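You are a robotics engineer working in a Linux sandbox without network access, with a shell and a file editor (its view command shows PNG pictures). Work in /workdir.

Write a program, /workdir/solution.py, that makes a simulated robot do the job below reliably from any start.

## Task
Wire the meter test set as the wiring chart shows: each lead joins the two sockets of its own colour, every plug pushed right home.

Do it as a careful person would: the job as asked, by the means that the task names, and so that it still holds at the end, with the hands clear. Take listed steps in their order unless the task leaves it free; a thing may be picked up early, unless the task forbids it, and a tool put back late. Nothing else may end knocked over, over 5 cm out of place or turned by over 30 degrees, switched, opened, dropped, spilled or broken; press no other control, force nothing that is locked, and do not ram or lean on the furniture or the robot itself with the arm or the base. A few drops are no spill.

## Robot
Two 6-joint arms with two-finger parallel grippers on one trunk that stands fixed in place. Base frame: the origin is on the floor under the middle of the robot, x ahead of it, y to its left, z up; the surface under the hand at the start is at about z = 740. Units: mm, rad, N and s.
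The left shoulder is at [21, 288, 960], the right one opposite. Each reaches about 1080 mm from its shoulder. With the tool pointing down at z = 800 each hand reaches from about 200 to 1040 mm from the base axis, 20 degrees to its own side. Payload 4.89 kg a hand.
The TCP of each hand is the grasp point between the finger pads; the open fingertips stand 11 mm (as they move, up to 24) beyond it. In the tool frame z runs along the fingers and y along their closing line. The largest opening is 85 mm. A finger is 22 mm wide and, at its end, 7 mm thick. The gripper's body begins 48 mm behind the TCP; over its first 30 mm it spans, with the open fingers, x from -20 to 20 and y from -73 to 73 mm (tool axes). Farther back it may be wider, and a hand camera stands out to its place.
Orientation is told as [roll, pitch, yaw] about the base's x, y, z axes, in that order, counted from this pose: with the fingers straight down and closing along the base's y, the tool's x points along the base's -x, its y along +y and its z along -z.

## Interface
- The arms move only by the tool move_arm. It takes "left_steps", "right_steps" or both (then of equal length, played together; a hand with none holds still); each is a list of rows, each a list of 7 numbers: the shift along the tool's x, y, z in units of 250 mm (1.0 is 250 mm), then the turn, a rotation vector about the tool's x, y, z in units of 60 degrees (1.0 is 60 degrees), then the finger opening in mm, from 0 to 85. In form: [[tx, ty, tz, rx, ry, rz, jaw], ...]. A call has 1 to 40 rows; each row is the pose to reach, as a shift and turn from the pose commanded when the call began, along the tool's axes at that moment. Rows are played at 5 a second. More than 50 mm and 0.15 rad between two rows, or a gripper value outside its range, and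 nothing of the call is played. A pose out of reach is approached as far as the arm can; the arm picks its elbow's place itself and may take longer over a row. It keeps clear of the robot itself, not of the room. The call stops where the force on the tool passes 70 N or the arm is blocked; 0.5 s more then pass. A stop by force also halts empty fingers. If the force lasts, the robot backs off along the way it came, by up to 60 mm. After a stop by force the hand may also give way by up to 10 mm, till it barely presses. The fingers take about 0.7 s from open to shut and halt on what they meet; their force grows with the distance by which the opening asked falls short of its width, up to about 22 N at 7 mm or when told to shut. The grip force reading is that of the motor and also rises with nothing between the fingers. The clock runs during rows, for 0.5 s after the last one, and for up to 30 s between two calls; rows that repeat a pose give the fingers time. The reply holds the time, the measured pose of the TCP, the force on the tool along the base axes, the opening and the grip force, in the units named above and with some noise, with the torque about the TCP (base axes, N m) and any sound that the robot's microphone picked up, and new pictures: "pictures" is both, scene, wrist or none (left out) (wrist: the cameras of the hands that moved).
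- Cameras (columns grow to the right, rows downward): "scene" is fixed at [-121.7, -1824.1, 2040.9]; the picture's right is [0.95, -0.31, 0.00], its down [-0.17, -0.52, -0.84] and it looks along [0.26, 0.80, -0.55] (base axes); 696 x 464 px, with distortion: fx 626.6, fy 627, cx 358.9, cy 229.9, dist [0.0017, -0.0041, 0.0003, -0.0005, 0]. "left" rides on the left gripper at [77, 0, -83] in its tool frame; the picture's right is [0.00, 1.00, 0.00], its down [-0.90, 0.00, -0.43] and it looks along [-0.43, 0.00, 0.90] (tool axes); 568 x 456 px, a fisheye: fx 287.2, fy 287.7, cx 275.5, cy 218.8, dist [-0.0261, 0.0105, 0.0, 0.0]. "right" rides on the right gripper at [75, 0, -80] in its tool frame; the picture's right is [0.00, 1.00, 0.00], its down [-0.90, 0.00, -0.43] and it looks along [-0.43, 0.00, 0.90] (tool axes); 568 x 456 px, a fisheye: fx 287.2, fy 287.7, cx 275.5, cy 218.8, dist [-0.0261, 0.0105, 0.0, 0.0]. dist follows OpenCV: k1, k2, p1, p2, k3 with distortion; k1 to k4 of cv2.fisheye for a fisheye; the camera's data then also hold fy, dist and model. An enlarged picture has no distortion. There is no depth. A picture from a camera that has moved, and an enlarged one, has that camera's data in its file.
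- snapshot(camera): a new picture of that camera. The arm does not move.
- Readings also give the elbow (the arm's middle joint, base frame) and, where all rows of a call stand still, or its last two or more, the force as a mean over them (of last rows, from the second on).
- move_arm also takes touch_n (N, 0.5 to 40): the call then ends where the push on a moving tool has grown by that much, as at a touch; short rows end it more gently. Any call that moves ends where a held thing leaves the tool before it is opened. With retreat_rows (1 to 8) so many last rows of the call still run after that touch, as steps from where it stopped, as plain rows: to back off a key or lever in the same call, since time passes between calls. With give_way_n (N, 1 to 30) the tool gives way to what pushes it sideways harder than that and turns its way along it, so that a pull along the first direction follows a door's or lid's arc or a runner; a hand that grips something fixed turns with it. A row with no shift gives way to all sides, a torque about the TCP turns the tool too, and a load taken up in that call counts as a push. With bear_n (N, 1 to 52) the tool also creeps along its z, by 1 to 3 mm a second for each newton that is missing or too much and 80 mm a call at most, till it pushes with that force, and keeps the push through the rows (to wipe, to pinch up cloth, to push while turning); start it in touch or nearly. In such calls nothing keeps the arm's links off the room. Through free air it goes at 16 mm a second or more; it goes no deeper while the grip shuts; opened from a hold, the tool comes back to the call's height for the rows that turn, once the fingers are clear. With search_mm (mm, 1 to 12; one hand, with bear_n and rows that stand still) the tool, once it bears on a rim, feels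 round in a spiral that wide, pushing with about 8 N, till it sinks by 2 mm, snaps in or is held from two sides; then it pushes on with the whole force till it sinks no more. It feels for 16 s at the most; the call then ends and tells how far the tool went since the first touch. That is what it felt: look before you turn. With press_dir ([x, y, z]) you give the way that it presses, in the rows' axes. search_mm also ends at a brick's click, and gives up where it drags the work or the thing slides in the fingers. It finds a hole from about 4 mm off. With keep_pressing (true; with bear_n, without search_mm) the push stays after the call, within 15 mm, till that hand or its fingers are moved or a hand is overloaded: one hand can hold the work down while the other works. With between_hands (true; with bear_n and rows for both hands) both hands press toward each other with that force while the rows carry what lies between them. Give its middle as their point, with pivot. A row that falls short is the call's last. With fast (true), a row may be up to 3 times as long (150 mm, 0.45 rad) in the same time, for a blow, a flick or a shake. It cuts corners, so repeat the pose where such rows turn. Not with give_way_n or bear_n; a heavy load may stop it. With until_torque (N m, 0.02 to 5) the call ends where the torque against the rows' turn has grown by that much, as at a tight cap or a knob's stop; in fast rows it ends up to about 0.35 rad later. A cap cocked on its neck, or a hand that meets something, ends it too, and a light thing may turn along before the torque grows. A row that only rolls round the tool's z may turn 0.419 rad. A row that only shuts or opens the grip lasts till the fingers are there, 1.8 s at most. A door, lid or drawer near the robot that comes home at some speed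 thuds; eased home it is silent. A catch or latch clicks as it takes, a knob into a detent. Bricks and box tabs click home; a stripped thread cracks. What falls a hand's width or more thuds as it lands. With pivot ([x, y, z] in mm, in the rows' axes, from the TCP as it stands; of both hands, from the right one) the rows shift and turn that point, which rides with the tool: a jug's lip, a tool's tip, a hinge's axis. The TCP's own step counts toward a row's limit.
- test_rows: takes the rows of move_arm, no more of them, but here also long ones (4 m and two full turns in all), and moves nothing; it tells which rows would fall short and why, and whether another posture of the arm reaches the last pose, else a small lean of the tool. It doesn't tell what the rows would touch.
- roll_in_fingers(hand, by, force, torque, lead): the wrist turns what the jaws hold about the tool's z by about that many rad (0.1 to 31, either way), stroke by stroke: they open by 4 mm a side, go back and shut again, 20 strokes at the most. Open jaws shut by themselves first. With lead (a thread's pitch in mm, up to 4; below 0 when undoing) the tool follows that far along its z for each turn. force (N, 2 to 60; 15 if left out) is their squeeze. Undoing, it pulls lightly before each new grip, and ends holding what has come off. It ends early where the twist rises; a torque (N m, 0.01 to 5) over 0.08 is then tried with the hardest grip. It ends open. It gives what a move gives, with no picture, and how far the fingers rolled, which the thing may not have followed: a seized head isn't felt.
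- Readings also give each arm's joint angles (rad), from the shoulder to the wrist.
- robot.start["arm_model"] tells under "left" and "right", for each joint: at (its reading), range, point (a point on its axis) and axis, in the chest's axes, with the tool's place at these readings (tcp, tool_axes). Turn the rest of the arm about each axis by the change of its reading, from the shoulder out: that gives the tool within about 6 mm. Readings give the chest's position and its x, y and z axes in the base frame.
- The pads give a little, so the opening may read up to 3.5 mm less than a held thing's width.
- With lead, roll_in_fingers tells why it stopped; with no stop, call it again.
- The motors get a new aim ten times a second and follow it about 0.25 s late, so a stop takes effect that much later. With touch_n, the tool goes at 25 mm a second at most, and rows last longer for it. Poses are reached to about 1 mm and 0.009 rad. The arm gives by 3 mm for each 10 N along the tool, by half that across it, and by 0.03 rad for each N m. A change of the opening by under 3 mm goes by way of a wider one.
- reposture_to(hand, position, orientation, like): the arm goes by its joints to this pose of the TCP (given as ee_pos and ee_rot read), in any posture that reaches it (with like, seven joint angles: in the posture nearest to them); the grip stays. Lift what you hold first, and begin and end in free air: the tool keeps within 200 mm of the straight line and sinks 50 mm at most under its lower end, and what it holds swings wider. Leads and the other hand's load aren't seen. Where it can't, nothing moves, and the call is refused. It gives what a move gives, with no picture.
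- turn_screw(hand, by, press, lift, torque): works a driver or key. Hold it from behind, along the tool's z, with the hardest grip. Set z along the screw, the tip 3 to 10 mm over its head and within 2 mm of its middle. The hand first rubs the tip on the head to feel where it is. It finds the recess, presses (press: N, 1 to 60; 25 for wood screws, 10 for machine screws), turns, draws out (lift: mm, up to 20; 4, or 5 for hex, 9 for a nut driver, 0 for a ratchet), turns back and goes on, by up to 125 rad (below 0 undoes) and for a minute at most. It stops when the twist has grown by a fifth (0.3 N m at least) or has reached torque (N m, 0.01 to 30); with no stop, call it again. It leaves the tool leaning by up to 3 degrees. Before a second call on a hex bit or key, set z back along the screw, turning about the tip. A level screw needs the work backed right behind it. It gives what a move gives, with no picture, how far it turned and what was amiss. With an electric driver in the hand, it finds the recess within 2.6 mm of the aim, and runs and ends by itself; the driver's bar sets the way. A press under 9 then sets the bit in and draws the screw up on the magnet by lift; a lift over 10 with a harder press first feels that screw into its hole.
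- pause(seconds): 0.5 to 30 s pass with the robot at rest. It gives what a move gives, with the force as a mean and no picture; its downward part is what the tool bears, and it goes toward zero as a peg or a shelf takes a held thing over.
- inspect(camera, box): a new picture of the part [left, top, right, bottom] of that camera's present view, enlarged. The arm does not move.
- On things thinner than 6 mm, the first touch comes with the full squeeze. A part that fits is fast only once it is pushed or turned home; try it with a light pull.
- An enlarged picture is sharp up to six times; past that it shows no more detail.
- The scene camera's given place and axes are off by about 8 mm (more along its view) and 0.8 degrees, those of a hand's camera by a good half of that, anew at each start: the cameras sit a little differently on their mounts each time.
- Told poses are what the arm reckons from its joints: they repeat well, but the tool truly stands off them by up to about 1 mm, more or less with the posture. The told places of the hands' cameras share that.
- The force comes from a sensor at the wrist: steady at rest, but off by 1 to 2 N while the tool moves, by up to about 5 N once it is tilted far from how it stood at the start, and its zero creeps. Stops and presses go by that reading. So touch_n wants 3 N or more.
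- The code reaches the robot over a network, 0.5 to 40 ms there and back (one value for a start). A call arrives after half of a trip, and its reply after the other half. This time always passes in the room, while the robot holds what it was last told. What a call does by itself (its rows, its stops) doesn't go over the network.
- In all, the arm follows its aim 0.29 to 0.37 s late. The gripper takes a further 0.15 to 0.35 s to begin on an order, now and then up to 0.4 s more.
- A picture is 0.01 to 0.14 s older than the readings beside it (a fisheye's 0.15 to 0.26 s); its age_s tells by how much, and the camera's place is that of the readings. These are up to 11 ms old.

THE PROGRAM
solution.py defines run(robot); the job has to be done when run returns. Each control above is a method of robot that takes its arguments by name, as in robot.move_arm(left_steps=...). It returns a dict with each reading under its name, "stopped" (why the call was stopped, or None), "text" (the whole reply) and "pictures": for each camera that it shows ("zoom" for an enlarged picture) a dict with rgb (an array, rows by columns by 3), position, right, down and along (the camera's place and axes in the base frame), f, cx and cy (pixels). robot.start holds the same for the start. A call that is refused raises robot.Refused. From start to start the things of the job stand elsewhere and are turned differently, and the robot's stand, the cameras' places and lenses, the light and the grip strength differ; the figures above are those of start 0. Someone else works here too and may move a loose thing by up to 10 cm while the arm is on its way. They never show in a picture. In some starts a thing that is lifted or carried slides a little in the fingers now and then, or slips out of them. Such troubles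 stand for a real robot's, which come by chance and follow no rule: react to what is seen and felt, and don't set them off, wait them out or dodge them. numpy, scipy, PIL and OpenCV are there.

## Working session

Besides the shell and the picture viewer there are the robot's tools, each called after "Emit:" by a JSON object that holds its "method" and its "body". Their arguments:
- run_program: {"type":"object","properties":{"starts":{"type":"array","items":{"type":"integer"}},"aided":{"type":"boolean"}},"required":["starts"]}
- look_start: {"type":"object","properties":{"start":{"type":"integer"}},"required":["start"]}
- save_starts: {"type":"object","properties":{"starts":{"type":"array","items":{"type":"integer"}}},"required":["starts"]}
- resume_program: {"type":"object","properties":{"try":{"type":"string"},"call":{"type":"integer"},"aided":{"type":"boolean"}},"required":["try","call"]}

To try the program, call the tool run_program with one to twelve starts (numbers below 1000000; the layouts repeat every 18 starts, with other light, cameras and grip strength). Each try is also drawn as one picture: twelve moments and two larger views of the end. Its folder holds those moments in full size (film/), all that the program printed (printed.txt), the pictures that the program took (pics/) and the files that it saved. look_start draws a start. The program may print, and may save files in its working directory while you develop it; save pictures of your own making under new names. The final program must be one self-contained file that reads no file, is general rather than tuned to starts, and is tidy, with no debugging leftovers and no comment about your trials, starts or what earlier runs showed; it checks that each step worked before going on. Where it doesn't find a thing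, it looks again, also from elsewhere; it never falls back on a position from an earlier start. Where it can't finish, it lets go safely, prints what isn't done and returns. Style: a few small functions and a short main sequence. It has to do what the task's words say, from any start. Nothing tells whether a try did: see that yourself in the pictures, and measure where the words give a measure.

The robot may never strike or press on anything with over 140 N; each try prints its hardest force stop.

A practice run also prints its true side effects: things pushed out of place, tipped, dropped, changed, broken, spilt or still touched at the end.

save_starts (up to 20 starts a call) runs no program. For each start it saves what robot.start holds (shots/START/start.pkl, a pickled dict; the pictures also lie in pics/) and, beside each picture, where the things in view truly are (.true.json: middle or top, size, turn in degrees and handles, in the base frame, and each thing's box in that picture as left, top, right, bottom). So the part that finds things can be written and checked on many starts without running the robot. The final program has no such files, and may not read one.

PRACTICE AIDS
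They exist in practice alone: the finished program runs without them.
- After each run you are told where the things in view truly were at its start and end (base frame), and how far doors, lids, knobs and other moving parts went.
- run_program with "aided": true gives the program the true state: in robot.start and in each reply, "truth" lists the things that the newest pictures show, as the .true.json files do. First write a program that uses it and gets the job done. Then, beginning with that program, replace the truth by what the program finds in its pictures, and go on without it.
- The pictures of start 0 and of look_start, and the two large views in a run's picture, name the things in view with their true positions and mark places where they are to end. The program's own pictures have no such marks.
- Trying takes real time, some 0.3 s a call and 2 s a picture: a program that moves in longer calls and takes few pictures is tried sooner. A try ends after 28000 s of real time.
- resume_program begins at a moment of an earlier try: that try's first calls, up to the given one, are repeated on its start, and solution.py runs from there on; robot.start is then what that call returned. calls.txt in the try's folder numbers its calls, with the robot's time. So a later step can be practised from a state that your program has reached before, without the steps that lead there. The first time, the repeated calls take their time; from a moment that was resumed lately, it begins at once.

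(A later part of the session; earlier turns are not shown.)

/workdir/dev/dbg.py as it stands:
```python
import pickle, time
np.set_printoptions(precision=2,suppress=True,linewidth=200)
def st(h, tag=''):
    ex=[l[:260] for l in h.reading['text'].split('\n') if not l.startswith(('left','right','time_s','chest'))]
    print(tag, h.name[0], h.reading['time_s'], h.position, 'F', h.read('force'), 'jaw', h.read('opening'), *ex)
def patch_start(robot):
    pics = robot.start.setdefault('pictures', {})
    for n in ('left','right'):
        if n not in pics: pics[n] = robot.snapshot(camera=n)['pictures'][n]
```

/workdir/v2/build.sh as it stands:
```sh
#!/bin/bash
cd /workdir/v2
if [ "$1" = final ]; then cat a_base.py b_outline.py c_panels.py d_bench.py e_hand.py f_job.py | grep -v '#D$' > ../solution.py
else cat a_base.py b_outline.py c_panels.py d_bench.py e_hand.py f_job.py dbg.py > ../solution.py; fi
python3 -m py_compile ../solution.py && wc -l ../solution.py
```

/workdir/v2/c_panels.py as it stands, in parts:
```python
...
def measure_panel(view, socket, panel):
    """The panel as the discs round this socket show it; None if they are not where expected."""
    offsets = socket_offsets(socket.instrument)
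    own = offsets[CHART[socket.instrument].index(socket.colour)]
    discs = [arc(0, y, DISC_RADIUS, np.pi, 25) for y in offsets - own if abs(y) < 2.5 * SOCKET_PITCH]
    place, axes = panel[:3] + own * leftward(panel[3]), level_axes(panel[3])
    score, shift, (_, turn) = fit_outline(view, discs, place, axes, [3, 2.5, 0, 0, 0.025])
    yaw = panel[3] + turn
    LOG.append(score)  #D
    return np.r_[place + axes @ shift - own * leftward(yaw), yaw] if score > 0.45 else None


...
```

```bash
cd /workdir/v2; sed -i 's/yaw\] if score > 0.45 else None/yaw] if score > 0.4 else None/' c_panels.py; grep -n "score > 0.4" c_panels.py; ./build.sh final; awk 'length>120{print FILENAME": "FNR": "length}' ../solution.py; python3 -m pyflakes ../solution.py 2>&1 | head; for n in $(grep -oE '\b[A-Z][A-Z_]{2,}\b' ../solution.py | sort -u); do c=$(grep -ow $n ../solution.py | wc -l); [ $c -lt 2 ] && echo unused $n; done; sed -n '/^# ---- The job/,$p' ../solution.py | sed -n '100,400p'
```

```text
32:        if likeness > 0.78 and score > 0.4:
62:    return np.r_[place + axes @ shift - own * leftward(yaw), yaw] if score > 0.4 else None
../solution.py: 572: 121
../solution.py: 709: 124
../solution.py: 718: 123
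python3.13: No module named pyflakes
unused BORDER_CONSTANT

    # Finding the plugs

    def map_bench(self, middle, half_x, half_y, step):
        grid = plane_grid(np.r_[middle[:2], BENCH_Z + PLUG_RADIUS], AHEAD, LEFT, half_x, half_y, step)
        view = self.hand.look(grid[[0, -1, len(grid) // 2, len(grid) // 2], [grid.shape[1] // 2] * 2 + [0, -1]])
        return BenchMap(view, grid, hidden_cells(view, self.hand, grid, self.obstacles()))

    def survey(self, colour):
        """Looks over the bench, part by part, till a loose plug of this colour shows; the best first."""
        x, y = self.hand.panels["meter"][:2] - [170, 0]
        first = y if self.last_y is None else self.last_y
        others = [y + offset + 50 * np.sin(2 * self.failures) for offset in (0, 330, -350)]
        best = (-1, None, [])
        for part in [first] + sorted((y for y in others if abs(y - first) > 90), key=lambda y: abs(y - first)):
            middle = np.array([x, part, 1060.0])
            hand = self.use(self.hand if self.hand.span(middle) < 760 else self.hands_for(middle)[0])
            hand.travel(posed(middle + AHEAD * 30), hold=1)
            bench = self.map_bench(middle, 185, 210, 1.0)
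            plugs = bench.match(PLUG_ZONES, colour, np.radians(np.arange(0, 360, 10)), 0.45)
            merit = plugs[0].score if plugs else min(0.4, bench.masks[colour].mean())
            if merit > best[0]:
                best = (merit, bench, plugs)
            if merit > 0.72 + 0.06 * self.failures:
                break
        _, self.bench, plugs = best
        self.last_y = self.bench.grid[0, :, 1].mean()
        return [plug for plug in plugs[:3] if plug.score > plugs[0].score - 0.2]

    def look_closely(self, find, zones, colour):
        """Hovers over a find; returns the same thing more exactly (or None) and the map that shows it."""
        self.hand.travel(posed(np.r_[(find.place + heading(find.yaw) * 50)[:2], CLEAR_Z], find.yaw), hold=2)
        bench = self.map_bench(find.place, 62, 62, 0.5)
        finds = bench.match(zones, colour, find.yaw + np.radians(np.arange(-20, 21, 2.5)), 0.45)
        return max(finds, key=lambda f: f.score - distance(f.place, find.place) / 80, default=None), bench

    # Moving things on the bench

    def pinch_pose(self, hand, place, yaw):
        return posed(np.r_[place[:2], BENCH_Z + PLUG_RADIUS - 1], yaw, LEAN, point=hand.pinch)

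    def can_pinch(self, hand, place, yaw):
        pose = self.pinch_pose(hand, place, yaw)
        return hand.reaches(pose) and clearance(pose, 20, self.obstacles()) > 3

    def pinch(self, place, yaw, opening):
        """Shuts the fingers on what lies there; tells whether they got down to the bench for it."""
        hand = self.hand
        pose, hand.jaw = self.pinch_pose(hand, place, yaw), float(opening)
        down = hand.move(np.r_[pose[:2], CLEAR_Z - 15, pose[3:]], shifted(pose, UP * 24)) and hand.lower(pose)
        if down:
            hand.grip(0)
        return down

    def bare_spot(self, socket, *excesses):
        """A place before the socket that is clear of other leads, and where these maps of excess stay below zero."""
        bench, grid = self.bench, self.bench.grid
        excesses += (grid[..., 0] - (self.front() - 170), self.hand.span(grid) - (MAX_SPAN - 20))
        cost = distance(grid, self.locate(socket)[0] - AHEAD * 230) + 10 * np.maximum(excesses, 0).sum(0)
        others = bench.masks["clutter"] * (bench.mean(bench.masks[socket.colour], 5) < 0.1)
        cost += 2500 * bench.mean(bench.mean(others, 75), 45)
        return grid[np.unravel_index(cost.argmin(), cost.shape)]

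    def drag_goal(self, socket, plug_place):
        """Where to take the pinched part of a lead, so that its plug follows but isn't pushed to the bench's edge."""
        grid, here = self.bench.grid, self.hand.position
        tail = distance(here, plug_place)
        tethers = [distance(grid, place) - (CABLE_LENGTH - 20 - max(tail, 60)) for place in self.filled(socket.colour)]
        nearest = here[0] - max(0, plug_place[0] - (self.front() - 230))
        return self.bare_spot(socket, tail + 80 - distance(grid, plug_place), 3 * (nearest - grid[..., 0]), *tethers)

    def set_down(self, spot, height):
        """Takes what the hand holds toward the spot, as far as it follows freely, and lets go of it on the bench."""
        hand = self.hand
        here = hand.pose
        pose = self.pinch_pose(hand, spot, here[3])
        if not hand.reaches(pose):
            pose[3] -= np.sign(hand.twist(pose)) * 0.5
        level = max(here[2], pose[2] + height)
        hand.move(np.r_[here[:2], level, here[3:]], np.r_[pose[:2], level, pose[3:]], step=5, touch_n=5 + self.failures / 2)
        below = self.pinch_pose(hand, hand.position + hand.axes @ hand.pinch, hand.pose[3])
        if clearance(below, 20, self.obstacles()) > 0:
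            hand.move(shifted(below, UP * 5), step=5, touch_n=5)
        hand.grip(20)

    def drag_clear(self, socket, plug):
        """Pinches the lead's cable where it lies free, near the plug if that shows, and draws it into the open."""
        def rank(spot):
            misfit = tail_misfit(plug, spot) if plug else -sum(distance(spot.place, p) for p in self.filled(socket.colour))
            return misfit - 80 * spot.score + 12 * self.failures * self.random.random()

        spots = self.bench.match(CABLE_ZONES, socket.colour, np.radians(np.arange(0, 180, 10)), 0.6)
        spots.sort(key=rank)
        ways = [(hand, spot._replace(yaw=yaw)) for spot in spots for hand in self.hands_for(spot.place)
                for yaw in (spot.yaw, spot.yaw - np.pi) if self.can_pinch(hand, spot.place, yaw)]
        for hand, spot in ways[:1]:
            self.use(hand)
            found, _ = self.look_closely(spot, CABLE_ZONES, socket.colour)
            if found and self.can_pinch(hand, found.place, found.yaw) and self.pinch(found.place, found.yaw, 12):
                self.set_down(self.drag_goal(socket, (plug or found).place), 25)

    def pick(self, plug, bench, socket):
        """Takes the plug up by its barrel. One that is hemmed in, or was missed before, is drawn clear in between."""
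        hand = self.hand
        places = [plug.place - heading(plug.yaw) * (PINCH_BACK + more) for more in (0, -4, 3)]
        place = max(places, key=lambda place: min(bench.room(place, plug.yaw).min(), 16))
        room = bench.room(place, plug.yaw)
        left, right = np.clip(room - 8, 7.5, 10.5)
        if self.failures % 2 == 0 and (self.failures or room.min() < 15 or bench.pin_crossed(plug)):
            self.drag_clear(socket, plug)
        elif self.pinch(place + leftward(plug.yaw) * (left - right) / 2, plug.yaw, left + right):
            hand.move(np.r_[hand.pose[:2], CARRY_Z, hand.pose[3:]], step=20, hold=1)
            if held := hand.see_plug():
                return held
            self.give_back(self.drag_goal(socket, hand.position))
        return None

    def give_back(self, spot):
        """Empties the hand, laying whatever it holds on the bench near the spot."""
        if self.hand.read("opening") > 1.5:
            self.set_down(spot, 70)
        else:
            self.hand.grip(20)

    def lift_out(self, socket):
        """Lifts the held plug till its lead hangs free of the others, and brings the loose end over bare bench."""
        hand, here, grid = self.hand, self.hand.pose, self.bench.grid
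        x, y, _ = here[:3] + (hand.base - here[:3]) * max(0, 1 - HIGH_SPAN / hand.span(here))
        top = np.r_[np.clip(x, self.front() - 230, self.front() - 110), y, HIGH_Z, here[3:]]
        spot = self.bare_spot(socket, hand.span(grid) - HIGH_SPAN, 80 - distance(grid, top))
        over = posed(np.r_[spot[:2] + [CABLE_DROOP, 0], HIGH_Z], 0, LEAN)
        self.last_y = spot[1]
        return hand.move(top, over, step=20, touch_n=8 + self.failures / 2) and hand.holds_plug

    # Plugging in

    def plug_pose(self, socket, held, depth):
        """The pose that has the held pin this deep in the socket, rolled away from a neighbouring instrument."""
        (place, yaw), others = self.locate(socket), self.instruments(but=socket.instrument)
        roll = max((0, 0.15, -0.15, 0.3, -0.3, 0.45, -0.45), key=lambda roll: min(6, clearance(
            posed(place + heading(yaw) * (PIN_TIP - BARREL_END), yaw, held.lean, roll, held.tip), 20, others)))
        return posed(place + heading(yaw) * depth, yaw, held.lean, roll, held.tip)

    def square_hold(self, hand):
        return Held(hand.pinch + tool_axes(0, LEAN)[0] * (PINCH_BACK + PIN_TIP), LEAN)

    def carry(self, socket, held):
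        """Brings the plug before its socket, a little too high, so that the camera sees the panel past the fingers."""
        hand, (place, yaw) = self.hand, self.locate(socket)
        here = hand.pose
        before = posed(place - heading(yaw) * 20 + UP * 72, yaw, LEAN + 0.1, point=held.tip)
        away = np.r_[min(here[0], self.front() - 70), here[1:]]
        return hand.move(away, shifted(before, -heading(yaw) * 55 - UP * 10), before,
                         step=20, hold=2, touch_n=11 + self.failures / 2)

    def insert(self, socket):
        """Sets the pin into the socket, feeling for the hole, and pushes; tells whether it went in."""
        hand, held = self.hand, self.square_hold(self.hand)
        way = heading(self.locate(socket)[1])
        for search in (3, 5, 7):
            if not hand.move(self.plug_pose(socket, held, -12), step=5, hold=2, touch_n=12):
            if (held := hand.see_plug()) is None:
                return False
            mouth = self.plug_pose(socket, held, -1)
            if not hand.move(self.plug_pose(socket, held, -6), mouth, step=5, touch_n=12):
                continue
            snapped = hand.push(way, 12, search_mm=search)
            if snapped or (hand.position - mouth[:3]) @ way > 6:
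                self.seat(socket, 15)
                return True
        hand.move(self.plug_pose(socket, held, -12), step=5)
        return False

    def seat(self, socket, force):
        """Pushes the plug that is in the socket as far as it goes, lets go, and looks at it."""
        if self.hand.holds_plug:
            self.hand.push(heading(self.locate(socket)[1]), force)
        self.hand.grip(20)
        self.inspect(socket)

    def view_socket(self, socket, turn):
        """A view of the socket from above; if its panel is no longer there, the instruments are sought anew."""
        for _ in range(2):
            place, yaw = self.locate(socket)
            over = posed(place - heading(yaw) * 25 + UP * 90, yaw + turn, LEAN)
            self.use(self.hand if self.hand.reaches(over) else self.hands_for(place)[0]).travel(over, hold=2)
            if view := self.check_panel(socket):
                return view
            self.find_instruments()
        raise NotDone(f"the {socket.instrument}'s panel can't be made out")

    def inspect(self, socket):
        """Notes how far the plug in the socket stands out, looking from more sides if none shows."""
        self.gaps.pop(socket, None)
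        for turn in (0, 0.4, -0.4):
            gap = seat_gap(self.view_socket(socket, turn), *self.locate(socket))
            if gap is not None:
                self.gaps[socket] = gap
                return

    def take_hold(self, socket):
        """Grips the plug that is in this socket, coming from just above it."""
        hand = self.hand
        pose = self.plug_pose(socket, self.square_hold(hand), PIN_TIP - BARREL_END - self.gaps[socket])
        hand.move(shifted(pose, tool_axes(*pose[3:])[:, 2] * -28))
        hand.move(pose, step=5, touch_n=6)
        hand.grip(0)

    def press_home(self, socket):
        """Takes a fresh grip on a plug that stands out of its socket and pushes again, harder each time."""
        for force, slack in ((15, 0.3), (18, 0.7), (22, 1.0)):
            if self.gaps.get(socket, 0) < slack:
                return
            self.take_hold(socket)
            self.seat(socket, force)

    def unplug(self, socket):
        """Pulls the plug out of this socket and lifts it; tells whether it came out."""
        self.take_hold(socket)
        hand, way = self.hand, heading(self.locate(socket)[1])
        if not (hand.holds_plug and hand.move(shifted(hand.pose, way * -30), step=3, touch_n=16)):
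            self.seat(socket, 15)
            return False
        del self.gaps[socket]
        hand.move(np.r_[hand.pose[:2] - way[:2] * 30, CARRY_Z, hand.pose[3:5], 0], step=10, hold=1, touch_n=12)
        return True

    # One lead

    def choose(self, plugs, sockets):
        """Checks the plugs from close by, the freest first, with a hand that also reaches one of the sockets.

        Returns the first that can be pinched, the map that shows it and its socket. False finds leave the list.
        """
        def rank(plug):
            room = self.bench.room(plug.place - heading(plug.yaw) * PINCH_BACK, plug.yaw).min()
            return self.bench.pin_crossed(plug), -min(room, 15), -plug.place[0]

        for plug in sorted(plugs, key=rank):
            ways = [(socket, hand) for socket in sockets for hand in self.hands_for(plug.place, self.locate(socket)[0])
                    if self.can_pinch(hand, plug.place, plug.yaw) and hand.reaches(posed(*self.locate(socket)))]
            for socket, hand in ways[:1]:
                self.use(hand)
                found, bench = self.look_closely(plug, PLUG_ZONES, socket.colour)
                if found is None:
                    plugs[:] = [other for other in plugs if other is not plug]
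                elif self.can_pinch(hand, found.place, found.yaw):
                    return found, bench, socket
        return None

    def deliver(self, socket, held, spot):
        """Puts the held plug into the socket, or else down at the spot; tells whether it is home."""
        free = held and (self.filled(socket.colour) or self.failures > 6 or self.lift_out(socket))
        if not (free and self.carry(socket, held) and self.check_panel(socket) and self.insert(socket)):
            self.give_back(spot)
            self.inspect(socket)
        self.press_home(socket)
        return self.is_home(socket)

    def plug_in(self, sockets):
        """One attempt at getting a loose plug into one of these sockets; tells whether it worked."""
        plugs = self.survey(sockets[0].colour)
        if (choice := self.choose(plugs, sockets)) is None:
            self.drag_clear(sockets[0], plugs[0] if plugs else None)
            return False
        plug, bench, socket = choice
        held = self.pick(plug, bench, socket)
        return bool(held) and self.deliver(socket, held, plug.place)

    def replug(self, socket):
        """Takes the plug out and puts it in anew, which frees a trapped cable or the lead's other end."""
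        self.inspect(socket)
        if socket not in self.gaps or not self.unplug(socket):
            return False
        return self.deliver(socket, self.hand.see_plug(), self.locate(socket)[0] - AHEAD * 220)

    def wire(self, colour):
        """Fills the two sockets of this colour, the meter's first."""
        own = sorted((socket for socket in SOCKETS if socket.colour == colour), key=lambda s: s.instrument != "meter")
        self.failures = 0
        for _ in range(14):
            if all(map(self.is_home, own)):
                return
            empty = [socket for socket in own if socket not in self.gaps]
            worst = max(own, key=lambda socket: self.gaps.get(socket, -np.inf))
            again = worst in self.gaps and (self.failures % 5 == 4 or not self.is_home(worst))
            worked = self.replug(worst) if again else self.plug_in(empty)
            self.failures = 0 if worked else self.failures + 1

    def check_all(self):
        """Looks at every socket, pushes loose plugs home, and tells whether all are."""
        for socket in SOCKETS:
            self.inspect(socket)
            self.press_home(socket)
        return all(map(self.is_home, SOCKETS))


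def run(robot):
    job = Job(robot)
    try:
        job.find_instruments()Sorry: IndentationError: expected an indented block after 'if' statement on line 790 (solution.py, line 791)
```

```bash
cd /workdir && ls v2 && cat v2/build.sh && wc -l v2/*.py && cat v2/f_job.py
```

```text
a_base.py
b_outline.py
build.sh
c_panels.py
d_bench.py
dbg.py
e_hand.py
f_job.py
keep_010.py
keep_011.py
keep_012.py
keep_015.py
t_cal.py
t_cal2.py
t_drag.py
t_map.py
t_pin.py
t_seat.py
#!/bin/bash
cd /workdir/v2
if [ "$1" = final ]; then cat a_base.py b_outline.py c_panels.py d_bench.py e_hand.py f_job.py | grep -v '#D$' > ../solution.py
else cat a_base.py b_outline.py c_panels.py d_bench.py e_hand.py f_job.py dbg.py > ../solution.py; fi
python3 -m py_compile ../solution.py && wc -l ../solution.py
   147 v2/a_base.py
    42 v2/b_outline.py
    75 v2/c_panels.py
   102 v2/d_bench.py
    51 v2/dbg.py
   171 v2/e_hand.py
   431 v2/f_job.py
   918 v2/keep_010.py
   918 v2/keep_011.py
   958 v2/keep_012.py
  1019 v2/keep_015.py
    13 v2/t_cal.py
    21 v2/t_cal2.py
    24 v2/t_drag.py
    26 v2/t_map.py
    11 v2/t_pin.py
    23 v2/t_seat.py
  4950 total
# ---- The job

class Job:
    """Both hands, of which one works while the other is parked, and what is known of the sockets."""

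    def __init__(self, robot):
        self.hands = [Hand(robot, "left"), Hand(robot, "right")]
        self.hand = self.hands[1]
        self.gaps = {}
        self.bench = None
        self.last_y = None
        self.failures = 0
        self.random = np.random.default_rng(0)

    def use(self, hand):
        if hand is not self.hand:
            self.hand.park()
        self.hand = hand
        return hand

    def hands_for(self, *places):
        """The hands in the order in which they suit work at these places."""
        return sorted(self.hands, key=lambda hand: max(map(hand.span, places)) - 120 * (hand is self.hand))

    def locate(self, socket):
        """The socket's place and the yaw of the way into it."""
        panel = self.hand.panels[socket.instrument]
        return socket_places(socket.instrument, panel)[CHART[socket.instrument].index(socket.colour)], panel[3]

    def filled(self, colour):
        """The places of the sockets of this colour that have their plug."""
        return [self.locate(socket)[0] for socket in self.gaps if socket.colour == colour]

    def front(self):
        return min(socket_places(name, panel)[:, 0].min() for name, panel in self.hand.panels.items())

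    def instruments(self, but=None):
        return [Box(p[:3] + heading(p[3]) * 60 + UP * 8, p[3], np.array([60, socket_offsets(name)[0] + 22, 52]))
                for name, p in self.hand.panels.items() if name != but]

    def obstacles(self):
        plugs = [Box(place - heading(yaw) * 22, yaw, np.array([22, 7, 7])) for place, yaw in map(self.locate, self.gaps)]
        return self.instruments() + plugs

    def is_home(self, socket):
        return self.gaps.get(socket, np.inf) < 1.0

    # Finding the instruments

    def find_panels(self):
        """The panels' rough poses, looked for from several places if need be."""
        hand, found = self.use(self.hands[0]), {}
        for x, y in ((470, 100), (470, -60), (580, 220), (380, 100), (580, -20)):
            hand.travel(posed(np.array([x, y, 1000.0]), 0, 0.6), hold=1)
            view = hand.look()
            for name, offset in (("meter", 0), ("source", 235), ("load", -215)):
                if "meter" in found:
                    around = found["meter"][:3] + leftward(found["meter"][3]) * offset
                    score, panel = match_panel(view, name, around, 150, 150)
                else:
                    score, panel = match_panel(view, name, np.array([x + 250, y - 60, SOCKET_Z]), 220, 240)
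                log(name, "%.2f" % score, end=" ")  #D
                if score > 0.78:
                    found.setdefault(name, panel)
            if len(found) == len(CHART):
                return found
        return None

    def calibrate(self, hand, panels):
        """Views the panels from several sides, to learn their poses and how the camera really sits."""
        near, middle, far = list(CHART)[::hand.side]
        sightings = []
        for name, reach, turn, lean in ((near, 200, -0.6, 0.55), (near, 260, 0, 0.05), (near, 200, 0.6, 0.55),
                                        (middle, 280, 0.4, 0.6), (middle, 230, 0, 0.1), (middle, 200, -0.5, 0.5),
                                        (far, 330, 0, 0.5)):
            self.use(hand).travel(hand.facing(panels[name][:3], reach, panels[name][3] + turn, lean), hold=2)
            view = hand.look(panel_corners(name, panels[name]))
            if pixels := sight_sockets(view, name, panels[name]):
                sightings.append((view.picture, name, pixels))
        if len(sightings) < 5:
            return False
        hand.mount, hand.panels, misfit = adjust(sightings, hand.mount, panels)
        log(hand.name, [len(s[2]) for s in sightings], hand.mount[:3], "%.2f" % misfit, *hand.panels.values())  #D
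        return misfit < 0.4

    def find_instruments(self):
        for _ in range(3):
            panels = self.find_panels()
            if panels and all(self.calibrate(hand, panels) for hand in self.hands):
                return
        raise NotDone("the instruments' panels can't be made out")

    def check_panel(self, socket):
        """Looks at the panel round the socket and takes over its pose; returns the view, or None if it has gone."""
        hand, (place, yaw) = self.hand, self.locate(socket)
        view = hand.look(place + (CUBE * [26, 80, 10] - AHEAD * 22) @ level_axes(yaw).T)
        panel = measure_panel(view, socket, hand.panels[socket.instrument])
        log("panel %.2f" % LOG[-1], None if panel is None else (panel - hand.panels[socket.instrument])[[0, 1, 3]] * [1, 1, 57], end=" ")  #D
        if panel is None:
            return None
        hand.panels[socket.instrument] = panel
        return view

    # Finding the plugs

    def map_bench(self, middle, half_x, half_y, step):
        grid = plane_grid(np.r_[middle[:2], BENCH_Z + PLUG_RADIUS], AHEAD, LEFT, half_x, half_y, step)
        view = self.hand.look(grid[[0, -1, len(grid) // 2, len(grid) // 2], [grid.shape[1] // 2] * 2 + [0, -1]])
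        return BenchMap(view, grid, hidden_cells(view, self.hand, grid, self.obstacles()))

    def survey(self, colour):
        """Looks over the bench, part by part, till a loose plug of this colour shows; the best first."""
        x, y = self.hand.panels["meter"][:2] - [170, 0]
        first = y if self.last_y is None else self.last_y
        others = [y + offset + 50 * np.sin(2 * self.failures) for offset in (0, 330, -350)]
        best = (-1, None, [])
        for part in [first] + sorted((y for y in others if abs(y - first) > 90), key=lambda y: abs(y - first)):
            middle = np.array([x, part, 1060.0])
            hand = self.use(self.hand if self.hand.span(middle) < 760 else self.hands_for(middle)[0])
            hand.travel(posed(middle + AHEAD * 30), hold=1)
            bench = self.map_bench(middle, 185, 210, 1.0)
            plugs = bench.match(PLUG_ZONES, colour, np.radians(np.arange(0, 360, 10)), 0.45)
            merit = plugs[0].score if plugs else min(0.4, bench.masks[colour].mean())
            log("S", hand.name[0], int(part), [("%.2f" % p.score, *map(int, p.place[:2]), int(np.degrees(p.yaw))) for p in plugs[:3]], end=" ")  #D
            if merit > best[0]:
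                best = (merit, bench, plugs)
            if merit > 0.72 + 0.06 * self.failures:
                break
        _, self.bench, plugs = best
        self.last_y = self.bench.grid[0, :, 1].mean()
        return [plug for plug in plugs[:3] if plug.score > plugs[0].score - 0.2]

    def look_closely(self, find, zones, colour):
        """Hovers over a find; returns the same thing more exactly (or None) and the map that shows it."""
        self.hand.travel(posed(np.r_[(find.place + heading(find.yaw) * 50)[:2], CLEAR_Z], find.yaw), hold=2)
        bench = self.map_bench(find.place, 62, 62, 0.5)
        finds = bench.match(zones, colour, find.yaw + np.radians(np.arange(-20, 21, 2.5)), 0.45)
        return max(finds, key=lambda f: f.score - distance(f.place, find.place) / 80, default=None), bench

    # Moving things on the bench

    def pinch_pose(self, hand, place, yaw):
        return posed(np.r_[place[:2], BENCH_Z + PLUG_RADIUS - 1], yaw, LEAN, point=hand.pinch)

    def can_pinch(self, hand, place, yaw):
        pose = self.pinch_pose(hand, place, yaw)
        return hand.reaches(pose) and clearance(pose, 20, self.obstacles()) > 3

    def pinch(self, place, yaw, opening):
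        """Shuts the fingers on what lies there; tells whether they got down to the bench for it."""
        hand = self.hand
        pose, hand.jaw = self.pinch_pose(hand, place, yaw), float(opening)
        down = hand.move(np.r_[pose[:2], CLEAR_Z - 15, pose[3:]], shifted(pose, UP * 24)) and hand.lower(pose)
        if down:
            hand.grip(0)
        return down

    def bare_spot(self, socket, *excesses):
        """A place before the socket that is clear of other leads, and where these maps of excess stay below zero."""
        bench, grid = self.bench, self.bench.grid
        excesses += (grid[..., 0] - (self.front() - 170), self.hand.span(grid) - (MAX_SPAN - 20))
        cost = distance(grid, self.locate(socket)[0] - AHEAD * 230) + 10 * np.maximum(excesses, 0).sum(0)
        others = bench.masks["clutter"] * (bench.mean(bench.masks[socket.colour], 5) < 0.1)
        cost += 2500 * bench.mean(bench.mean(others, 75), 45)
        return grid[np.unravel_index(cost.argmin(), cost.shape)]

    def drag_goal(self, socket, plug_place):
        """Where to take the pinched part of a lead, so that its plug follows but isn't pushed to the bench's edge."""
        grid, here = self.bench.grid, self.hand.position
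        tail = distance(here, plug_place)
        tethers = [distance(grid, place) - (CABLE_LENGTH - 20 - max(tail, 60)) for place in self.filled(socket.colour)]
        nearest = here[0] - max(0, plug_place[0] - (self.front() - 230))
        return self.bare_spot(socket, tail + 80 - distance(grid, plug_place), 3 * (nearest - grid[..., 0]), *tethers)

    def set_down(self, spot, height):
        """Takes what the hand holds toward the spot, as far as it follows freely, and lets go of it on the bench."""
        hand = self.hand
        here = hand.pose
        pose = self.pinch_pose(hand, spot, here[3])
        if not hand.reaches(pose):
            pose[3] -= np.sign(hand.twist(pose)) * 0.5
        log("set down", pose[:2], end=" ")  #D
        level = max(here[2], pose[2] + height)
        hand.move(np.r_[here[:2], level, here[3:]], np.r_[pose[:2], level, pose[3:]], step=5, touch_n=5 + self.failures / 2)
        below = self.pinch_pose(hand, hand.position + hand.axes @ hand.pinch, hand.pose[3])
        log("at", below[:2], hand.read("force"), end=" ")  #D
        if clearance(below, 20, self.obstacles()) > 0:
            hand.move(shifted(below, UP * 5), step=5, touch_n=5)
        hand.grip(20)

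    def drag_clear(self, socket, plug):
        """Pinches the lead's cable where it lies free, near the plug if that shows, and draws it into the open."""
        def rank(spot):
            misfit = tail_misfit(plug, spot) if plug else -sum(distance(spot.place, p) for p in self.filled(socket.colour))
            return misfit - 80 * spot.score + 12 * self.failures * self.random.random()

        spots = self.bench.match(CABLE_ZONES, socket.colour, np.radians(np.arange(0, 180, 10)), 0.6)
        spots.sort(key=rank)
        ways = [(hand, spot._replace(yaw=yaw)) for spot in spots for hand in self.hands_for(spot.place)
                for yaw in (spot.yaw, spot.yaw - np.pi) if self.can_pinch(hand, spot.place, yaw)]
        log("no cable spot", len(spots)) if not ways else 0  #D
        for hand, spot in ways[:1]:
            self.use(hand)
            found, _ = self.look_closely(spot, CABLE_ZONES, socket.colour)
            log("DRAG", hand.name[0], spot.place[:2], found and ("%.2f" % found.score, found.place[:2]), end=" ")  #D
            if found and self.can_pinch(hand, found.place, found.yaw) and self.pinch(found.place, found.yaw, 12):
                self.set_down(self.drag_goal(socket, (plug or found).place), 25)

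    def pick(self, plug, bench, socket):
        """Takes the plug up by its barrel. One that is hemmed in, or was missed before, is drawn clear in between."""
        hand = self.hand
        places = [plug.place - heading(plug.yaw) * (PINCH_BACK + more) for more in (0, -4, 3)]
        place = max(places, key=lambda place: min(bench.room(place, plug.yaw).min(), 16))
        room = bench.room(place, plug.yaw)
        log("room", room, "X" * bool(bench.pin_crossed(plug)), end=" ")  #D
        left, right = np.clip(room - 8, 7.5, 10.5)
        if self.failures % 2 == 0 and (self.failures or room.min() < 15 or bench.pin_crossed(plug)):
            self.drag_clear(socket, plug)
        elif self.pinch(place + leftward(plug.yaw) * (left - right) / 2, plug.yaw, left + right):
            hand.move(np.r_[hand.pose[:2], CARRY_Z, hand.pose[3:]], step=20, hold=1)
            if held := hand.see_plug():
                return held
            self.give_back(self.drag_goal(socket, hand.position))
        return None

    def give_back(self, spot):
        """Empties the hand, laying whatever it holds on the bench near the spot."""
        if self.hand.read("opening") > 1.5:
            self.set_down(spot, 70)
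        else:
            self.hand.grip(20)

    def lift_out(self, socket):
        """Lifts the held plug till its lead hangs free of the others, and brings the loose end over bare bench."""
        hand, here, grid = self.hand, self.hand.pose, self.bench.grid
        x, y, _ = here[:3] + (hand.base - here[:3]) * max(0, 1 - HIGH_SPAN / hand.span(here))
        top = np.r_[np.clip(x, self.front() - 230, self.front() - 110), y, HIGH_Z, here[3:]]
        spot = self.bare_spot(socket, hand.span(grid) - HIGH_SPAN, 80 - distance(grid, top))
        over = posed(np.r_[spot[:2] + [CABLE_DROOP, 0], HIGH_Z], 0, LEAN)
        self.last_y = spot[1]
        log("TOP", top[:2], "spot", spot[:2], end=" ")  #D
        return hand.move(top, over, step=20, touch_n=8 + self.failures / 2) and hand.holds_plug

    # Plugging in

    def plug_pose(self, socket, held, depth):
        """The pose that has the held pin this deep in the socket, rolled away from a neighbouring instrument."""
        (place, yaw), others = self.locate(socket), self.instruments(but=socket.instrument)
        roll = max((0, 0.15, -0.15, 0.3, -0.3, 0.45, -0.45), key=lambda roll: min(6, clearance(
            posed(place + heading(yaw) * (PIN_TIP - BARREL_END), yaw, held.lean, roll, held.tip), 20, others)))
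        return posed(place + heading(yaw) * depth, yaw, held.lean, roll, held.tip)

    def square_hold(self, hand):
        return Held(hand.pinch + tool_axes(0, LEAN)[0] * (PINCH_BACK + PIN_TIP), LEAN)

    def carry(self, socket, held):
        """Brings the plug before its socket, a little too high, so that the camera sees the panel past the fingers."""
        hand, (place, yaw) = self.hand, self.locate(socket)
        here = hand.pose
        before = posed(place - heading(yaw) * 20 + UP * 72, yaw, LEAN + 0.1, point=held.tip)
        away = np.r_[min(here[0], self.front() - 70), here[1:]]
        return hand.move(away, shifted(before, -heading(yaw) * 55 - UP * 10), before,
                         step=20, hold=2, touch_n=11 + self.failures / 2)

    def insert(self, socket):
        """Sets the pin into the socket, feeling for the hole, and pushes; tells whether it went in."""
        hand, held = self.hand, self.square_hold(self.hand)
        way = heading(self.locate(socket)[1])
        for search in (3, 5, 7):
            if not hand.move(self.plug_pose(socket, held, -12), step=5, hold=2, touch_n=12):
                log("BLOCKED", hand.read("force"))  #D
            if (held := hand.see_plug()) is None:
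                return False
            mouth = self.plug_pose(socket, held, -1)
            if not hand.move(self.plug_pose(socket, held, -6), mouth, step=5, touch_n=12):
                log("BLOCKED2", hand.read("force"))  #D
                continue
            snapped = hand.push(way, 12, search_mm=search)
            log("search", (hand.position - mouth[:3]) @ level_axes(self.locate(socket)[1]), snapped, "roll %.2f" % mouth[5], end=" ")  #D
            if snapped or (hand.position - mouth[:3]) @ way > 6:
                self.seat(socket, 15)
                return True
        hand.move(self.plug_pose(socket, held, -12), step=5)
        return False

    def seat(self, socket, force):
        """Pushes the plug that is in the socket as far as it goes, lets go, and looks at it."""
        if self.hand.holds_plug:
            self.hand.push(heading(self.locate(socket)[1]), force)
        self.hand.grip(20)
        self.inspect(socket)

    def view_socket(self, socket, turn):
        """A view of the socket from above; if its panel is no longer there, the instruments are sought anew."""
        for _ in range(2):
            place, yaw = self.locate(socket)
            over = posed(place - heading(yaw) * 25 + UP * 90, yaw + turn, LEAN)
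            self.use(self.hand if self.hand.reaches(over) else self.hands_for(place)[0]).travel(over, hold=2)
            if view := self.check_panel(socket):
                return view
            self.find_instruments()
        raise NotDone(f"the {socket.instrument}'s panel can't be made out")

    def inspect(self, socket):
        """Notes how far the plug in the socket stands out, looking from more sides if none shows."""
        self.gaps.pop(socket, None)
        for turn in (0, 0.4, -0.4):
            gap = seat_gap(self.view_socket(socket, turn), *self.locate(socket))
            log("gap %.2f" % LOG[-1], gap and round(gap, 1))  #D
            if gap is not None:
                self.gaps[socket] = gap
                return

    def take_hold(self, socket):
        """Grips the plug that is in this socket, coming from just above it."""
        hand = self.hand
        pose = self.plug_pose(socket, self.square_hold(hand), PIN_TIP - BARREL_END - self.gaps[socket])
        hand.move(shifted(pose, tool_axes(*pose[3:])[:, 2] * -28))
        hand.move(pose, step=5, touch_n=6)
        hand.grip(0)

    def press_home(self, socket):
        """Takes a fresh grip on a plug that stands out of its socket and pushes again, harder each time."""
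        for force, slack in ((15, 0.3), (18, 0.7), (22, 1.0)):
            if self.gaps.get(socket, 0) < slack:
                return
            log("PRESS", force, end=" ")  #D
            self.take_hold(socket)
            self.seat(socket, force)

    def unplug(self, socket):
        """Pulls the plug out of this socket and lifts it; tells whether it came out."""
        self.take_hold(socket)
        hand, way = self.hand, heading(self.locate(socket)[1])
        if not (hand.holds_plug and hand.move(shifted(hand.pose, way * -30), step=3, touch_n=16)):
            log("STUCK", hand.read("force"), hand.read("opening"), end=" ")  #D
            self.seat(socket, 15)
            return False
        del self.gaps[socket]
        hand.move(np.r_[hand.pose[:2] - way[:2] * 30, CARRY_Z, hand.pose[3:5], 0], step=10, hold=1, touch_n=12)
        return True

    # One lead

    def choose(self, plugs, sockets):
        """Checks the plugs from close by, the freest first, with a hand that also reaches one of the sockets.

        Returns the first that can be pinched, the map that shows it and its socket. False finds leave the list.
        """
        def rank(plug):
            room = self.bench.room(plug.place - heading(plug.yaw) * PINCH_BACK, plug.yaw).min()
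            return self.bench.pin_crossed(plug), -min(room, 15), -plug.place[0]

        for plug in sorted(plugs, key=rank):
            ways = [(socket, hand) for socket in sockets for hand in self.hands_for(plug.place, self.locate(socket)[0])
                    if self.can_pinch(hand, plug.place, plug.yaw) and hand.reaches(posed(*self.locate(socket)))]
            for socket, hand in ways[:1]:
                self.use(hand)
                found, bench = self.look_closely(plug, PLUG_ZONES, socket.colour)
                log("| H", hand.name[0], found and ("%.2f" % found.score, found.place[:2] - plug.place[:2], int(np.degrees(found.yaw - plug.yaw))), end=" ")  #D
                if found is None:
                    plugs[:] = [other for other in plugs if other is not plug]
                elif self.can_pinch(hand, found.place, found.yaw):
                    return found, bench, socket
        return None

    def deliver(self, socket, held, spot):
        """Puts the held plug into the socket, or else down at the spot; tells whether it is home."""
        log("  ->", socket.instrument, end=" ")  #D
        free = held and (self.filled(socket.colour) or self.failures > 6 or self.lift_out(socket))
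        if not (free and self.carry(socket, held) and self.check_panel(socket) and self.insert(socket)):
            self.give_back(spot)
            self.inspect(socket)
        self.press_home(socket)
        return self.is_home(socket)

    def plug_in(self, sockets):
        """One attempt at getting a loose plug into one of these sockets; tells whether it worked."""
        plugs = self.survey(sockets[0].colour)
        if (choice := self.choose(plugs, sockets)) is None:
            self.drag_clear(sockets[0], plugs[0] if plugs else None)
            return False
        plug, bench, socket = choice
        held = self.pick(plug, bench, socket)
        return bool(held) and self.deliver(socket, held, plug.place)

    def replug(self, socket):
        """Takes the plug out and puts it in anew, which frees a trapped cable or the lead's other end."""
        log("REPLUG", end=" ")  #D
        self.inspect(socket)
        if socket not in self.gaps or not self.unplug(socket):
            return False
        return self.deliver(socket, self.hand.see_plug(), self.locate(socket)[0] - AHEAD * 220)

    def wire(self, colour):
        """Fills the two sockets of this colour, the meter's first."""
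        own = sorted((socket for socket in SOCKETS if socket.colour == colour), key=lambda s: s.instrument != "meter")
        self.failures = 0
        for _ in range(14):
            if all(map(self.is_home, own)):
                return
            log("\n" + colour.upper(), self.failures, "t%d" % self.hand.reading["time_s"], "c%d" % CALLS[0], end=" ")  #D
            empty = [socket for socket in own if socket not in self.gaps]
            worst = max(own, key=lambda socket: self.gaps.get(socket, -np.inf))
            again = worst in self.gaps and (self.failures % 5 == 4 or not self.is_home(worst))
            worked = self.replug(worst) if again else self.plug_in(empty)
            self.failures = 0 if worked else self.failures + 1

    def check_all(self):
        """Looks at every socket, pushes loose plugs home, and tells whether all are."""
        for socket in SOCKETS:
            self.inspect(socket)
            self.press_home(socket)
        return all(map(self.is_home, SOCKETS))


def run(robot):
    job = Job(robot)
    try:
        job.find_instruments()
        for _ in range(3):
            for colour in ORDER:
                job.wire(colour)
            if job.check_all():
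                break
    except (NotDone, robot.Refused) as reason:
        print("Stopped:", reason)
    job.hand.park()
    for socket in SOCKETS:
        if not job.is_home(socket):
            print(f"Not done: the {socket.colour} plug is not home in the {socket.instrument}.")
```

```bash
cd /workdir/v2 && cat a_base.py b_outline.py c_panels.py
```

```text
"""Wires the meter test set: each lead joins the two sockets of its own colour.

Lengths are in mm and angles in rad, in the base frame. A hand's pose is [x, y, z, yaw, lean, roll].
A panel is [x, y, z, yaw]: the middle of its row of sockets and the way into them.
A plug's own frame starts at the middle of its barrel and has x along the pin.
"""
from collections import namedtuple
from functools import cached_property
from itertools import product

import cv2
import numpy as np
from scipy.optimize import least_squares
from scipy.spatial.transform import Rotation

# The sockets of each instrument from left to right, as on the wiring chart.
CHART = {
    "source": ["brown", "black", "grey", "blue"],
    "meter": ["blue", "brown", "black", "grey", "red", "yellow", "green"],
    "load": ["green", "red", "yellow"],
}
# Leads that lie where the others will hang go first.
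ORDER = ["blue", "brown", "black", "grey", "yellow", "green", "red"]
PRINT_RGB = {"brown": (135, 78, 42), "black": (32, 32, 32), "grey": (140, 140, 142),
             "blue": (42, 95, 180), "red": (195, 38, 38), "yellow": (220, 190, 40),
             "green": (45, 145, 68), "panel": (180, 178, 170)}
BENCH_RGB = np.float32([0.44, 0.58, 0.68])
# Ranges of hue (degrees), saturation, and lightness as a share of the bench's.
SHADES = {"bench": ((185, 225), (0.27, 0.47), (0, 9)), "blue": ((205, 232), (0.47, 1), (0.3, 9)),
          "green": ((120, 175), (0.33, 1), (0, 9)), "yellow": ((42, 100), (0.25, 1), (0.4, 9)),
          "brown": ((10, 36), (0.25, 1), (0, 9)), "red": ((-35, 10), (0.25, 1), (0, 9)),
          "black": ((-40, 320), (0, 0.29), (0, 0.72)), "grey": ((-40, 320), (0, 0.24), (0.66, 9))}

BENCH_Z, SOCKET_Z, CARRY_Z, CLEAR_Z, HIGH_Z = 740.0, 783.0, 835.0, 890.0, 1220.0
SOCKET_PITCH, DISC_RADIUS = 34.0, 11.0
PLUG_RADIUS, BOOT_END, BARREL_END, PIN_TIP = 6.0, -26.0, 16.0, 32.0
# A lead held up by a level plug hangs CABLE_DROOP behind it.
CABLE_LENGTH, CABLE_DROOP = 380.0, 58.0
FINGER_REACH, PINCH_DEPTH, PINCH_BACK, LEAN = 24.0, 21.5, 4.0, 0.15
WRIST_OFFSET, MIN_SPAN, HIGH_SPAN, MAX_SPAN, MAX_TWIST = 134.0, 230.0, 660.0, 890.0, 2.9

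AHEAD, LEFT, UP = np.eye(3)
CUBE = np.array(list(product((-1.0, 1.0), repeat=3)))
TOOL_DOWN = np.diag([-1.0, 1.0, -1.0])

Socket = namedtuple("Socket", "instrument colour")
Find = namedtuple("Find", "score place yaw")
Box = namedtuple("Box", "middle yaw half")
Held = namedtuple("Held", "tip lean")
SOCKETS = [Socket(name, colour) for name, colours in CHART.items() for colour in colours]


class NotDone(Exception):
    """The job can't go on."""


# ---- Geometry

def heading(yaw):
    return np.array([np.cos(yaw), np.sin(yaw), 0.0])


def leftward(yaw):
    return heading(yaw + np.pi / 2)


def level_axes(yaw):
    return np.array([heading(yaw), leftward(yaw), UP]).T


def tool_axes(yaw, lean, roll=0.0):
    """Fingers down, swung forward by lean and sideways by roll, the whole turned by yaw."""
    return Rotation.from_euler("yxz", [-lean, roll, yaw]).as_matrix() @ TOOL_DOWN


def posed(place, yaw=0.0, lean=0.0, roll=0.0, point=(0, 0, 0)):
    """The hand's pose that brings this point of the tool to the place."""
    return np.r_[place - tool_axes(yaw, lean, roll) @ point, yaw, lean, roll]


def shifted(pose, shift):
    return np.r_[pose[:3] + shift, pose[3:]]


def distance(a, b):
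    return np.linalg.norm(a[..., :2] - b[..., :2], axis=-1)


def plane_grid(origin, first, second, half_first, half_second, step):
    a = np.arange(-half_first, half_first + step / 2, step)
    b = np.arange(-half_second, half_second + step / 2, step)
    return origin + a[:, None, None] * first + b[None, :, None] * second


def socket_offsets(name):
    count = len(CHART[name])
    return ((count - 1) / 2 - np.arange(count)) * SOCKET_PITCH


def socket_places(name, panel):
    return panel[:3] + socket_offsets(name)[:, None] * leftward(panel[3])


def panel_corners(name, panel):
    return panel[:3] + (CUBE * [10, socket_offsets(name)[0] + 42, 25]) @ level_axes(panel[3]).T


class View:
    """A picture with its camera's pose, corrected by the mount's error (shift, turn)."""

    def __init__(self, picture, mount=np.zeros(6)):
        self.picture = picture
        told = np.array([picture[k] for k in ("right", "down", "along")], float).T
        self.position = np.array(picture["position"], float) + told @ mount[:3]
        self.axes = told @ Rotation.from_rotvec(mount[3:]).as_matrix()
        self.focal = np.array([picture["f"], picture.get("fy", picture["f"])])
        self.centre = np.array([picture["cx"], picture["cy"]])

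    @cached_property
    def log_rgb(self):
        return np.log(self.picture["rgb"].astype(np.float32) + 20)

    @cached_property
    def edges(self):
        """Thin edges, each as the cosine and sine of twice the direction across it."""
        down, right = np.gradient(cv2.GaussianBlur(self.log_rgb, (0, 0), 1.3), axis=(0, 1))
        thin = cv2.Canny(np.int16(right * 1e4), np.int16(down * 1e4), 60, 100, L2gradient=True) > 0
        doubled = ((right + 1j * down) ** 2).sum(2)
        doubled = thin * doubled / (np.abs(doubled) + 0.012 ** 2)
        return np.float32(np.dstack([doubled.real, doubled.imag]))

    def project(self, points):
        q = (np.asarray(points, float) - self.position) @ self.axes
        if self.picture.get("model") == "fisheye":
            off = np.maximum(np.hypot(q[..., 0], q[..., 1]), 1e-9)
            angle = np.arctan2(off, q[..., 2])
            scale = angle * np.polyval([*self.picture["dist"][3::-1], 1.0], angle ** 2) / off
        else:
            scale = 1 / np.maximum(q[..., 2], 1e-3)
        return q[..., :2] * scale[..., None] * self.focal + self.centre

    def sample(self, grid):
        """Log colours where this grid of points appears; NaN outside the picture."""
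        pixels = np.float32(self.project(grid))
        return cv2.remap(self.log_rgb, pixels, None, cv2.INTER_LINEAR, borderValue=[np.nan] * 3)


# ---- Fitting known outlines to the edges in a picture

def arc(x, y, radius, sweep, count):
    angles = np.linspace(-sweep, sweep, count)
    return np.c_[np.full(count, x), y + radius * np.sin(angles), radius * np.cos(angles)]


def plug_outline(pin=True):
    """Boot, barrel's ends and pin, as they show from above and behind."""
    flanks = [(-25.5, 2.6, -21, 3.2, 6), (-15.5, 6, -12.5, 6, 3)]
    flanks += [(24, 1.9, 30, 1.9, 7)] if pin else [(-9, 5.5, 5, 5.5, 7)]
    lines = [np.linspace([x0, side * r0, 0], [x1, side * r1, 0], count)
             for x0, r0, x1, r1, count in flanks for side in (-1, 1)]
    lines += [arc(-26, 0, 2.5, 1.2, 7), arc(-16, 0, 6, 2.3, 29), arc(16, 0, 6, 1.1, 19)]
    return lines + [arc(31.8, 0, 1.3, 1.0, 7)] * pin


def fit_outline(view, lines, origin, axes, spread):
    """The score, shift and (pitch, yaw) of the outline's best match, by a search that narrows down.

    The shift and turn are in the outline's own axes; spread tells how far off each may be.
    """
    starts, ends = (np.concatenate([line[part] for line in lines]) for part in (slice(-1), slice(1, None)))
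    strokes = (view.project(origin + ends @ axes.T) - view.project(origin + starts @ axes.T)) @ [1, 1j]
    wanted = -(strokes / np.abs(strokes)) ** 2
    pixels_per_mm = view.focal[0] / ((origin - view.position) @ view.axes[:, 2])
    random = np.random.default_rng(0)
    guesses = random.normal(0, spread, (8000, 5))
    for blur in np.geomspace(0.35, 0.12, 9):
        sigma = max(blur * pixels_per_mm, 1.0)
        turns = Rotation.from_euler("yz", guesses[:, 3:]).as_matrix().transpose(0, 2, 1)
        points = origin + ((starts + ends) / 2 @ turns + guesses[:, None, :3]) @ axes.T
        edges = cv2.GaussianBlur(view.edges, (0, 0), sigma) * sigma * 2.5
        seen = cv2.remap(edges, np.float32(view.project(points)), None, cv2.INTER_LINEAR)
        scores = np.clip(seen[..., 0] * wanted.real + seen[..., 1] * wanted.imag, 0, 1).mean(1)
        best = guesses[np.argsort(scores)[-40:]]
        a, b, c = best[random.integers(40, size=(3, 1000))]
        jitter = random.normal(0, spread, (1000, 5)) * blur / 8
        guesses = np.r_[best, a + (b - c) * random.random((1000, 1)) + jitter]
    return scores.max(), best[-10:, :3].mean(0), best[-10:, 3:].mean(0)


# ---- Seeing the panels

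def match_panel(view, name, around, half_x, half_y):
    """How well the best place near `around` shows this instrument's row of colours, and that panel."""
    along = socket_offsets(name)
    gaps = np.r_[along + SOCKET_PITCH / 2, along[-1] - SOCKET_PITCH / 2]
    offsets = np.r_[along - 4, along + 4, gaps]
    wanted = np.log(np.array([PRINT_RGB[c] for c in CHART[name] * 2 + ["panel"] * len(gaps)]) + 20.0)
    wanted = (wanted - wanted.mean(0)).astype(np.float32)
    step, best = 2.0, (-1.0, None)
    shifts = np.round((offsets - offsets.min()) / step).astype(int)
    for yaw in np.radians(np.arange(-30, 31, 2)):
        grid = plane_grid(around, heading(yaw), leftward(yaw), half_x, half_y + offsets.max(), step)
        image = cv2.GaussianBlur(view.sample(grid), (5, 5), 0)
        width = image.shape[1] - shifts.max()
        seen = np.stack([image[:, s:s + width] for s in shifts])
        seen -= seen.mean(0)
        score = np.einsum("kijc,kc->ij", seen, wanted) / np.linalg.norm(wanted)
        score = np.nan_to_num(score / np.sqrt(np.einsum("kijc,kijc->ij", seen, seen) + 0.3))
        i, j = np.unravel_index(score.argmax(), score.shape)
        if score[i, j] > best[0]:
            best = (score[i, j], np.r_[grid[i, j] - offsets.min() * leftward(yaw), yaw])
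    return best


def sight_sockets(view, name, panel):
    """Pixel places of the sockets that this view shows clearly, by their number in the row."""
    likeness, panel = match_panel(view, name, panel[:3], 30, 20)
    axes, pixels = level_axes(panel[3]), {}
    for k, place in enumerate(socket_places(name, panel)):
        score, shift, _ = fit_outline(view, [arc(0, 0, DISC_RADIUS, np.pi, 41)], place, axes, [0, 4, 5, 0, 0])
        if likeness > 0.78 and score > 0.4:
            pixels[k] = view.project(place + axes @ shift)
    return pixels


def adjust(sightings, mount, panels):
    """The camera's mount error and the panels that best explain the (picture, name, pixels) sightings."""
    def misfit(x):
        out = [x[:3] / 20, x[3:6] * 5, (x[6:] - start[6:]) / 200]
        for picture, name, pixels in sightings:
            view, panel = View(picture, x[:6]), x[6:].reshape(-1, 4)[list(panels).index(name)]
            places = socket_places(name, panel)[list(pixels)]
            size = np.linalg.norm(places - view.position, axis=1, keepdims=True) / picture["f"]
            out.append(((view.project(places) - list(pixels.values())) * size).ravel())
        return np.concatenate(out)

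    start = np.concatenate([mount, *panels.values()])
    fit = least_squares(misfit, start, loss="soft_l1", f_scale=0.3, x_scale="jac")
    return fit.x[:6], dict(zip(panels, fit.x[6:].reshape(-1, 4))), np.median(np.abs(fit.fun[len(start):]))


def measure_panel(view, socket, panel):
    """The panel as the discs round this socket show it; None if they are not where expected."""
    offsets = socket_offsets(socket.instrument)
    own = offsets[CHART[socket.instrument].index(socket.colour)]
    discs = [arc(0, y, DISC_RADIUS, np.pi, 25) for y in offsets - own if abs(y) < 2.5 * SOCKET_PITCH]
    place, axes = panel[:3] + own * leftward(panel[3]), level_axes(panel[3])
    score, shift, (_, turn) = fit_outline(view, discs, place, axes, [3, 2.5, 0, 0, 0.025])
    yaw = panel[3] + turn
    LOG.append(score)  #D
    return np.r_[place + axes @ shift - own * leftward(yaw), yaw] if score > 0.4 else None


def seat_gap(view, place, yaw):
    """How far the plug in this socket stands out from home; None if no plug shows there."""
    middle, way = place - heading(yaw) * (BARREL_END + 3), heading(yaw)
    side = np.cross(view.position - middle, way)
    side /= np.linalg.norm(side)
    axes = np.array([way, side, np.cross(way, side)]).T
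    score, shift, _ = fit_outline(view, plug_outline(pin=False), middle, axes, [5, 0.4, 0, 0, 0.02])
    LOG.append(score)  #D
    return 3 - shift[0] if score > 0.39 else None
```

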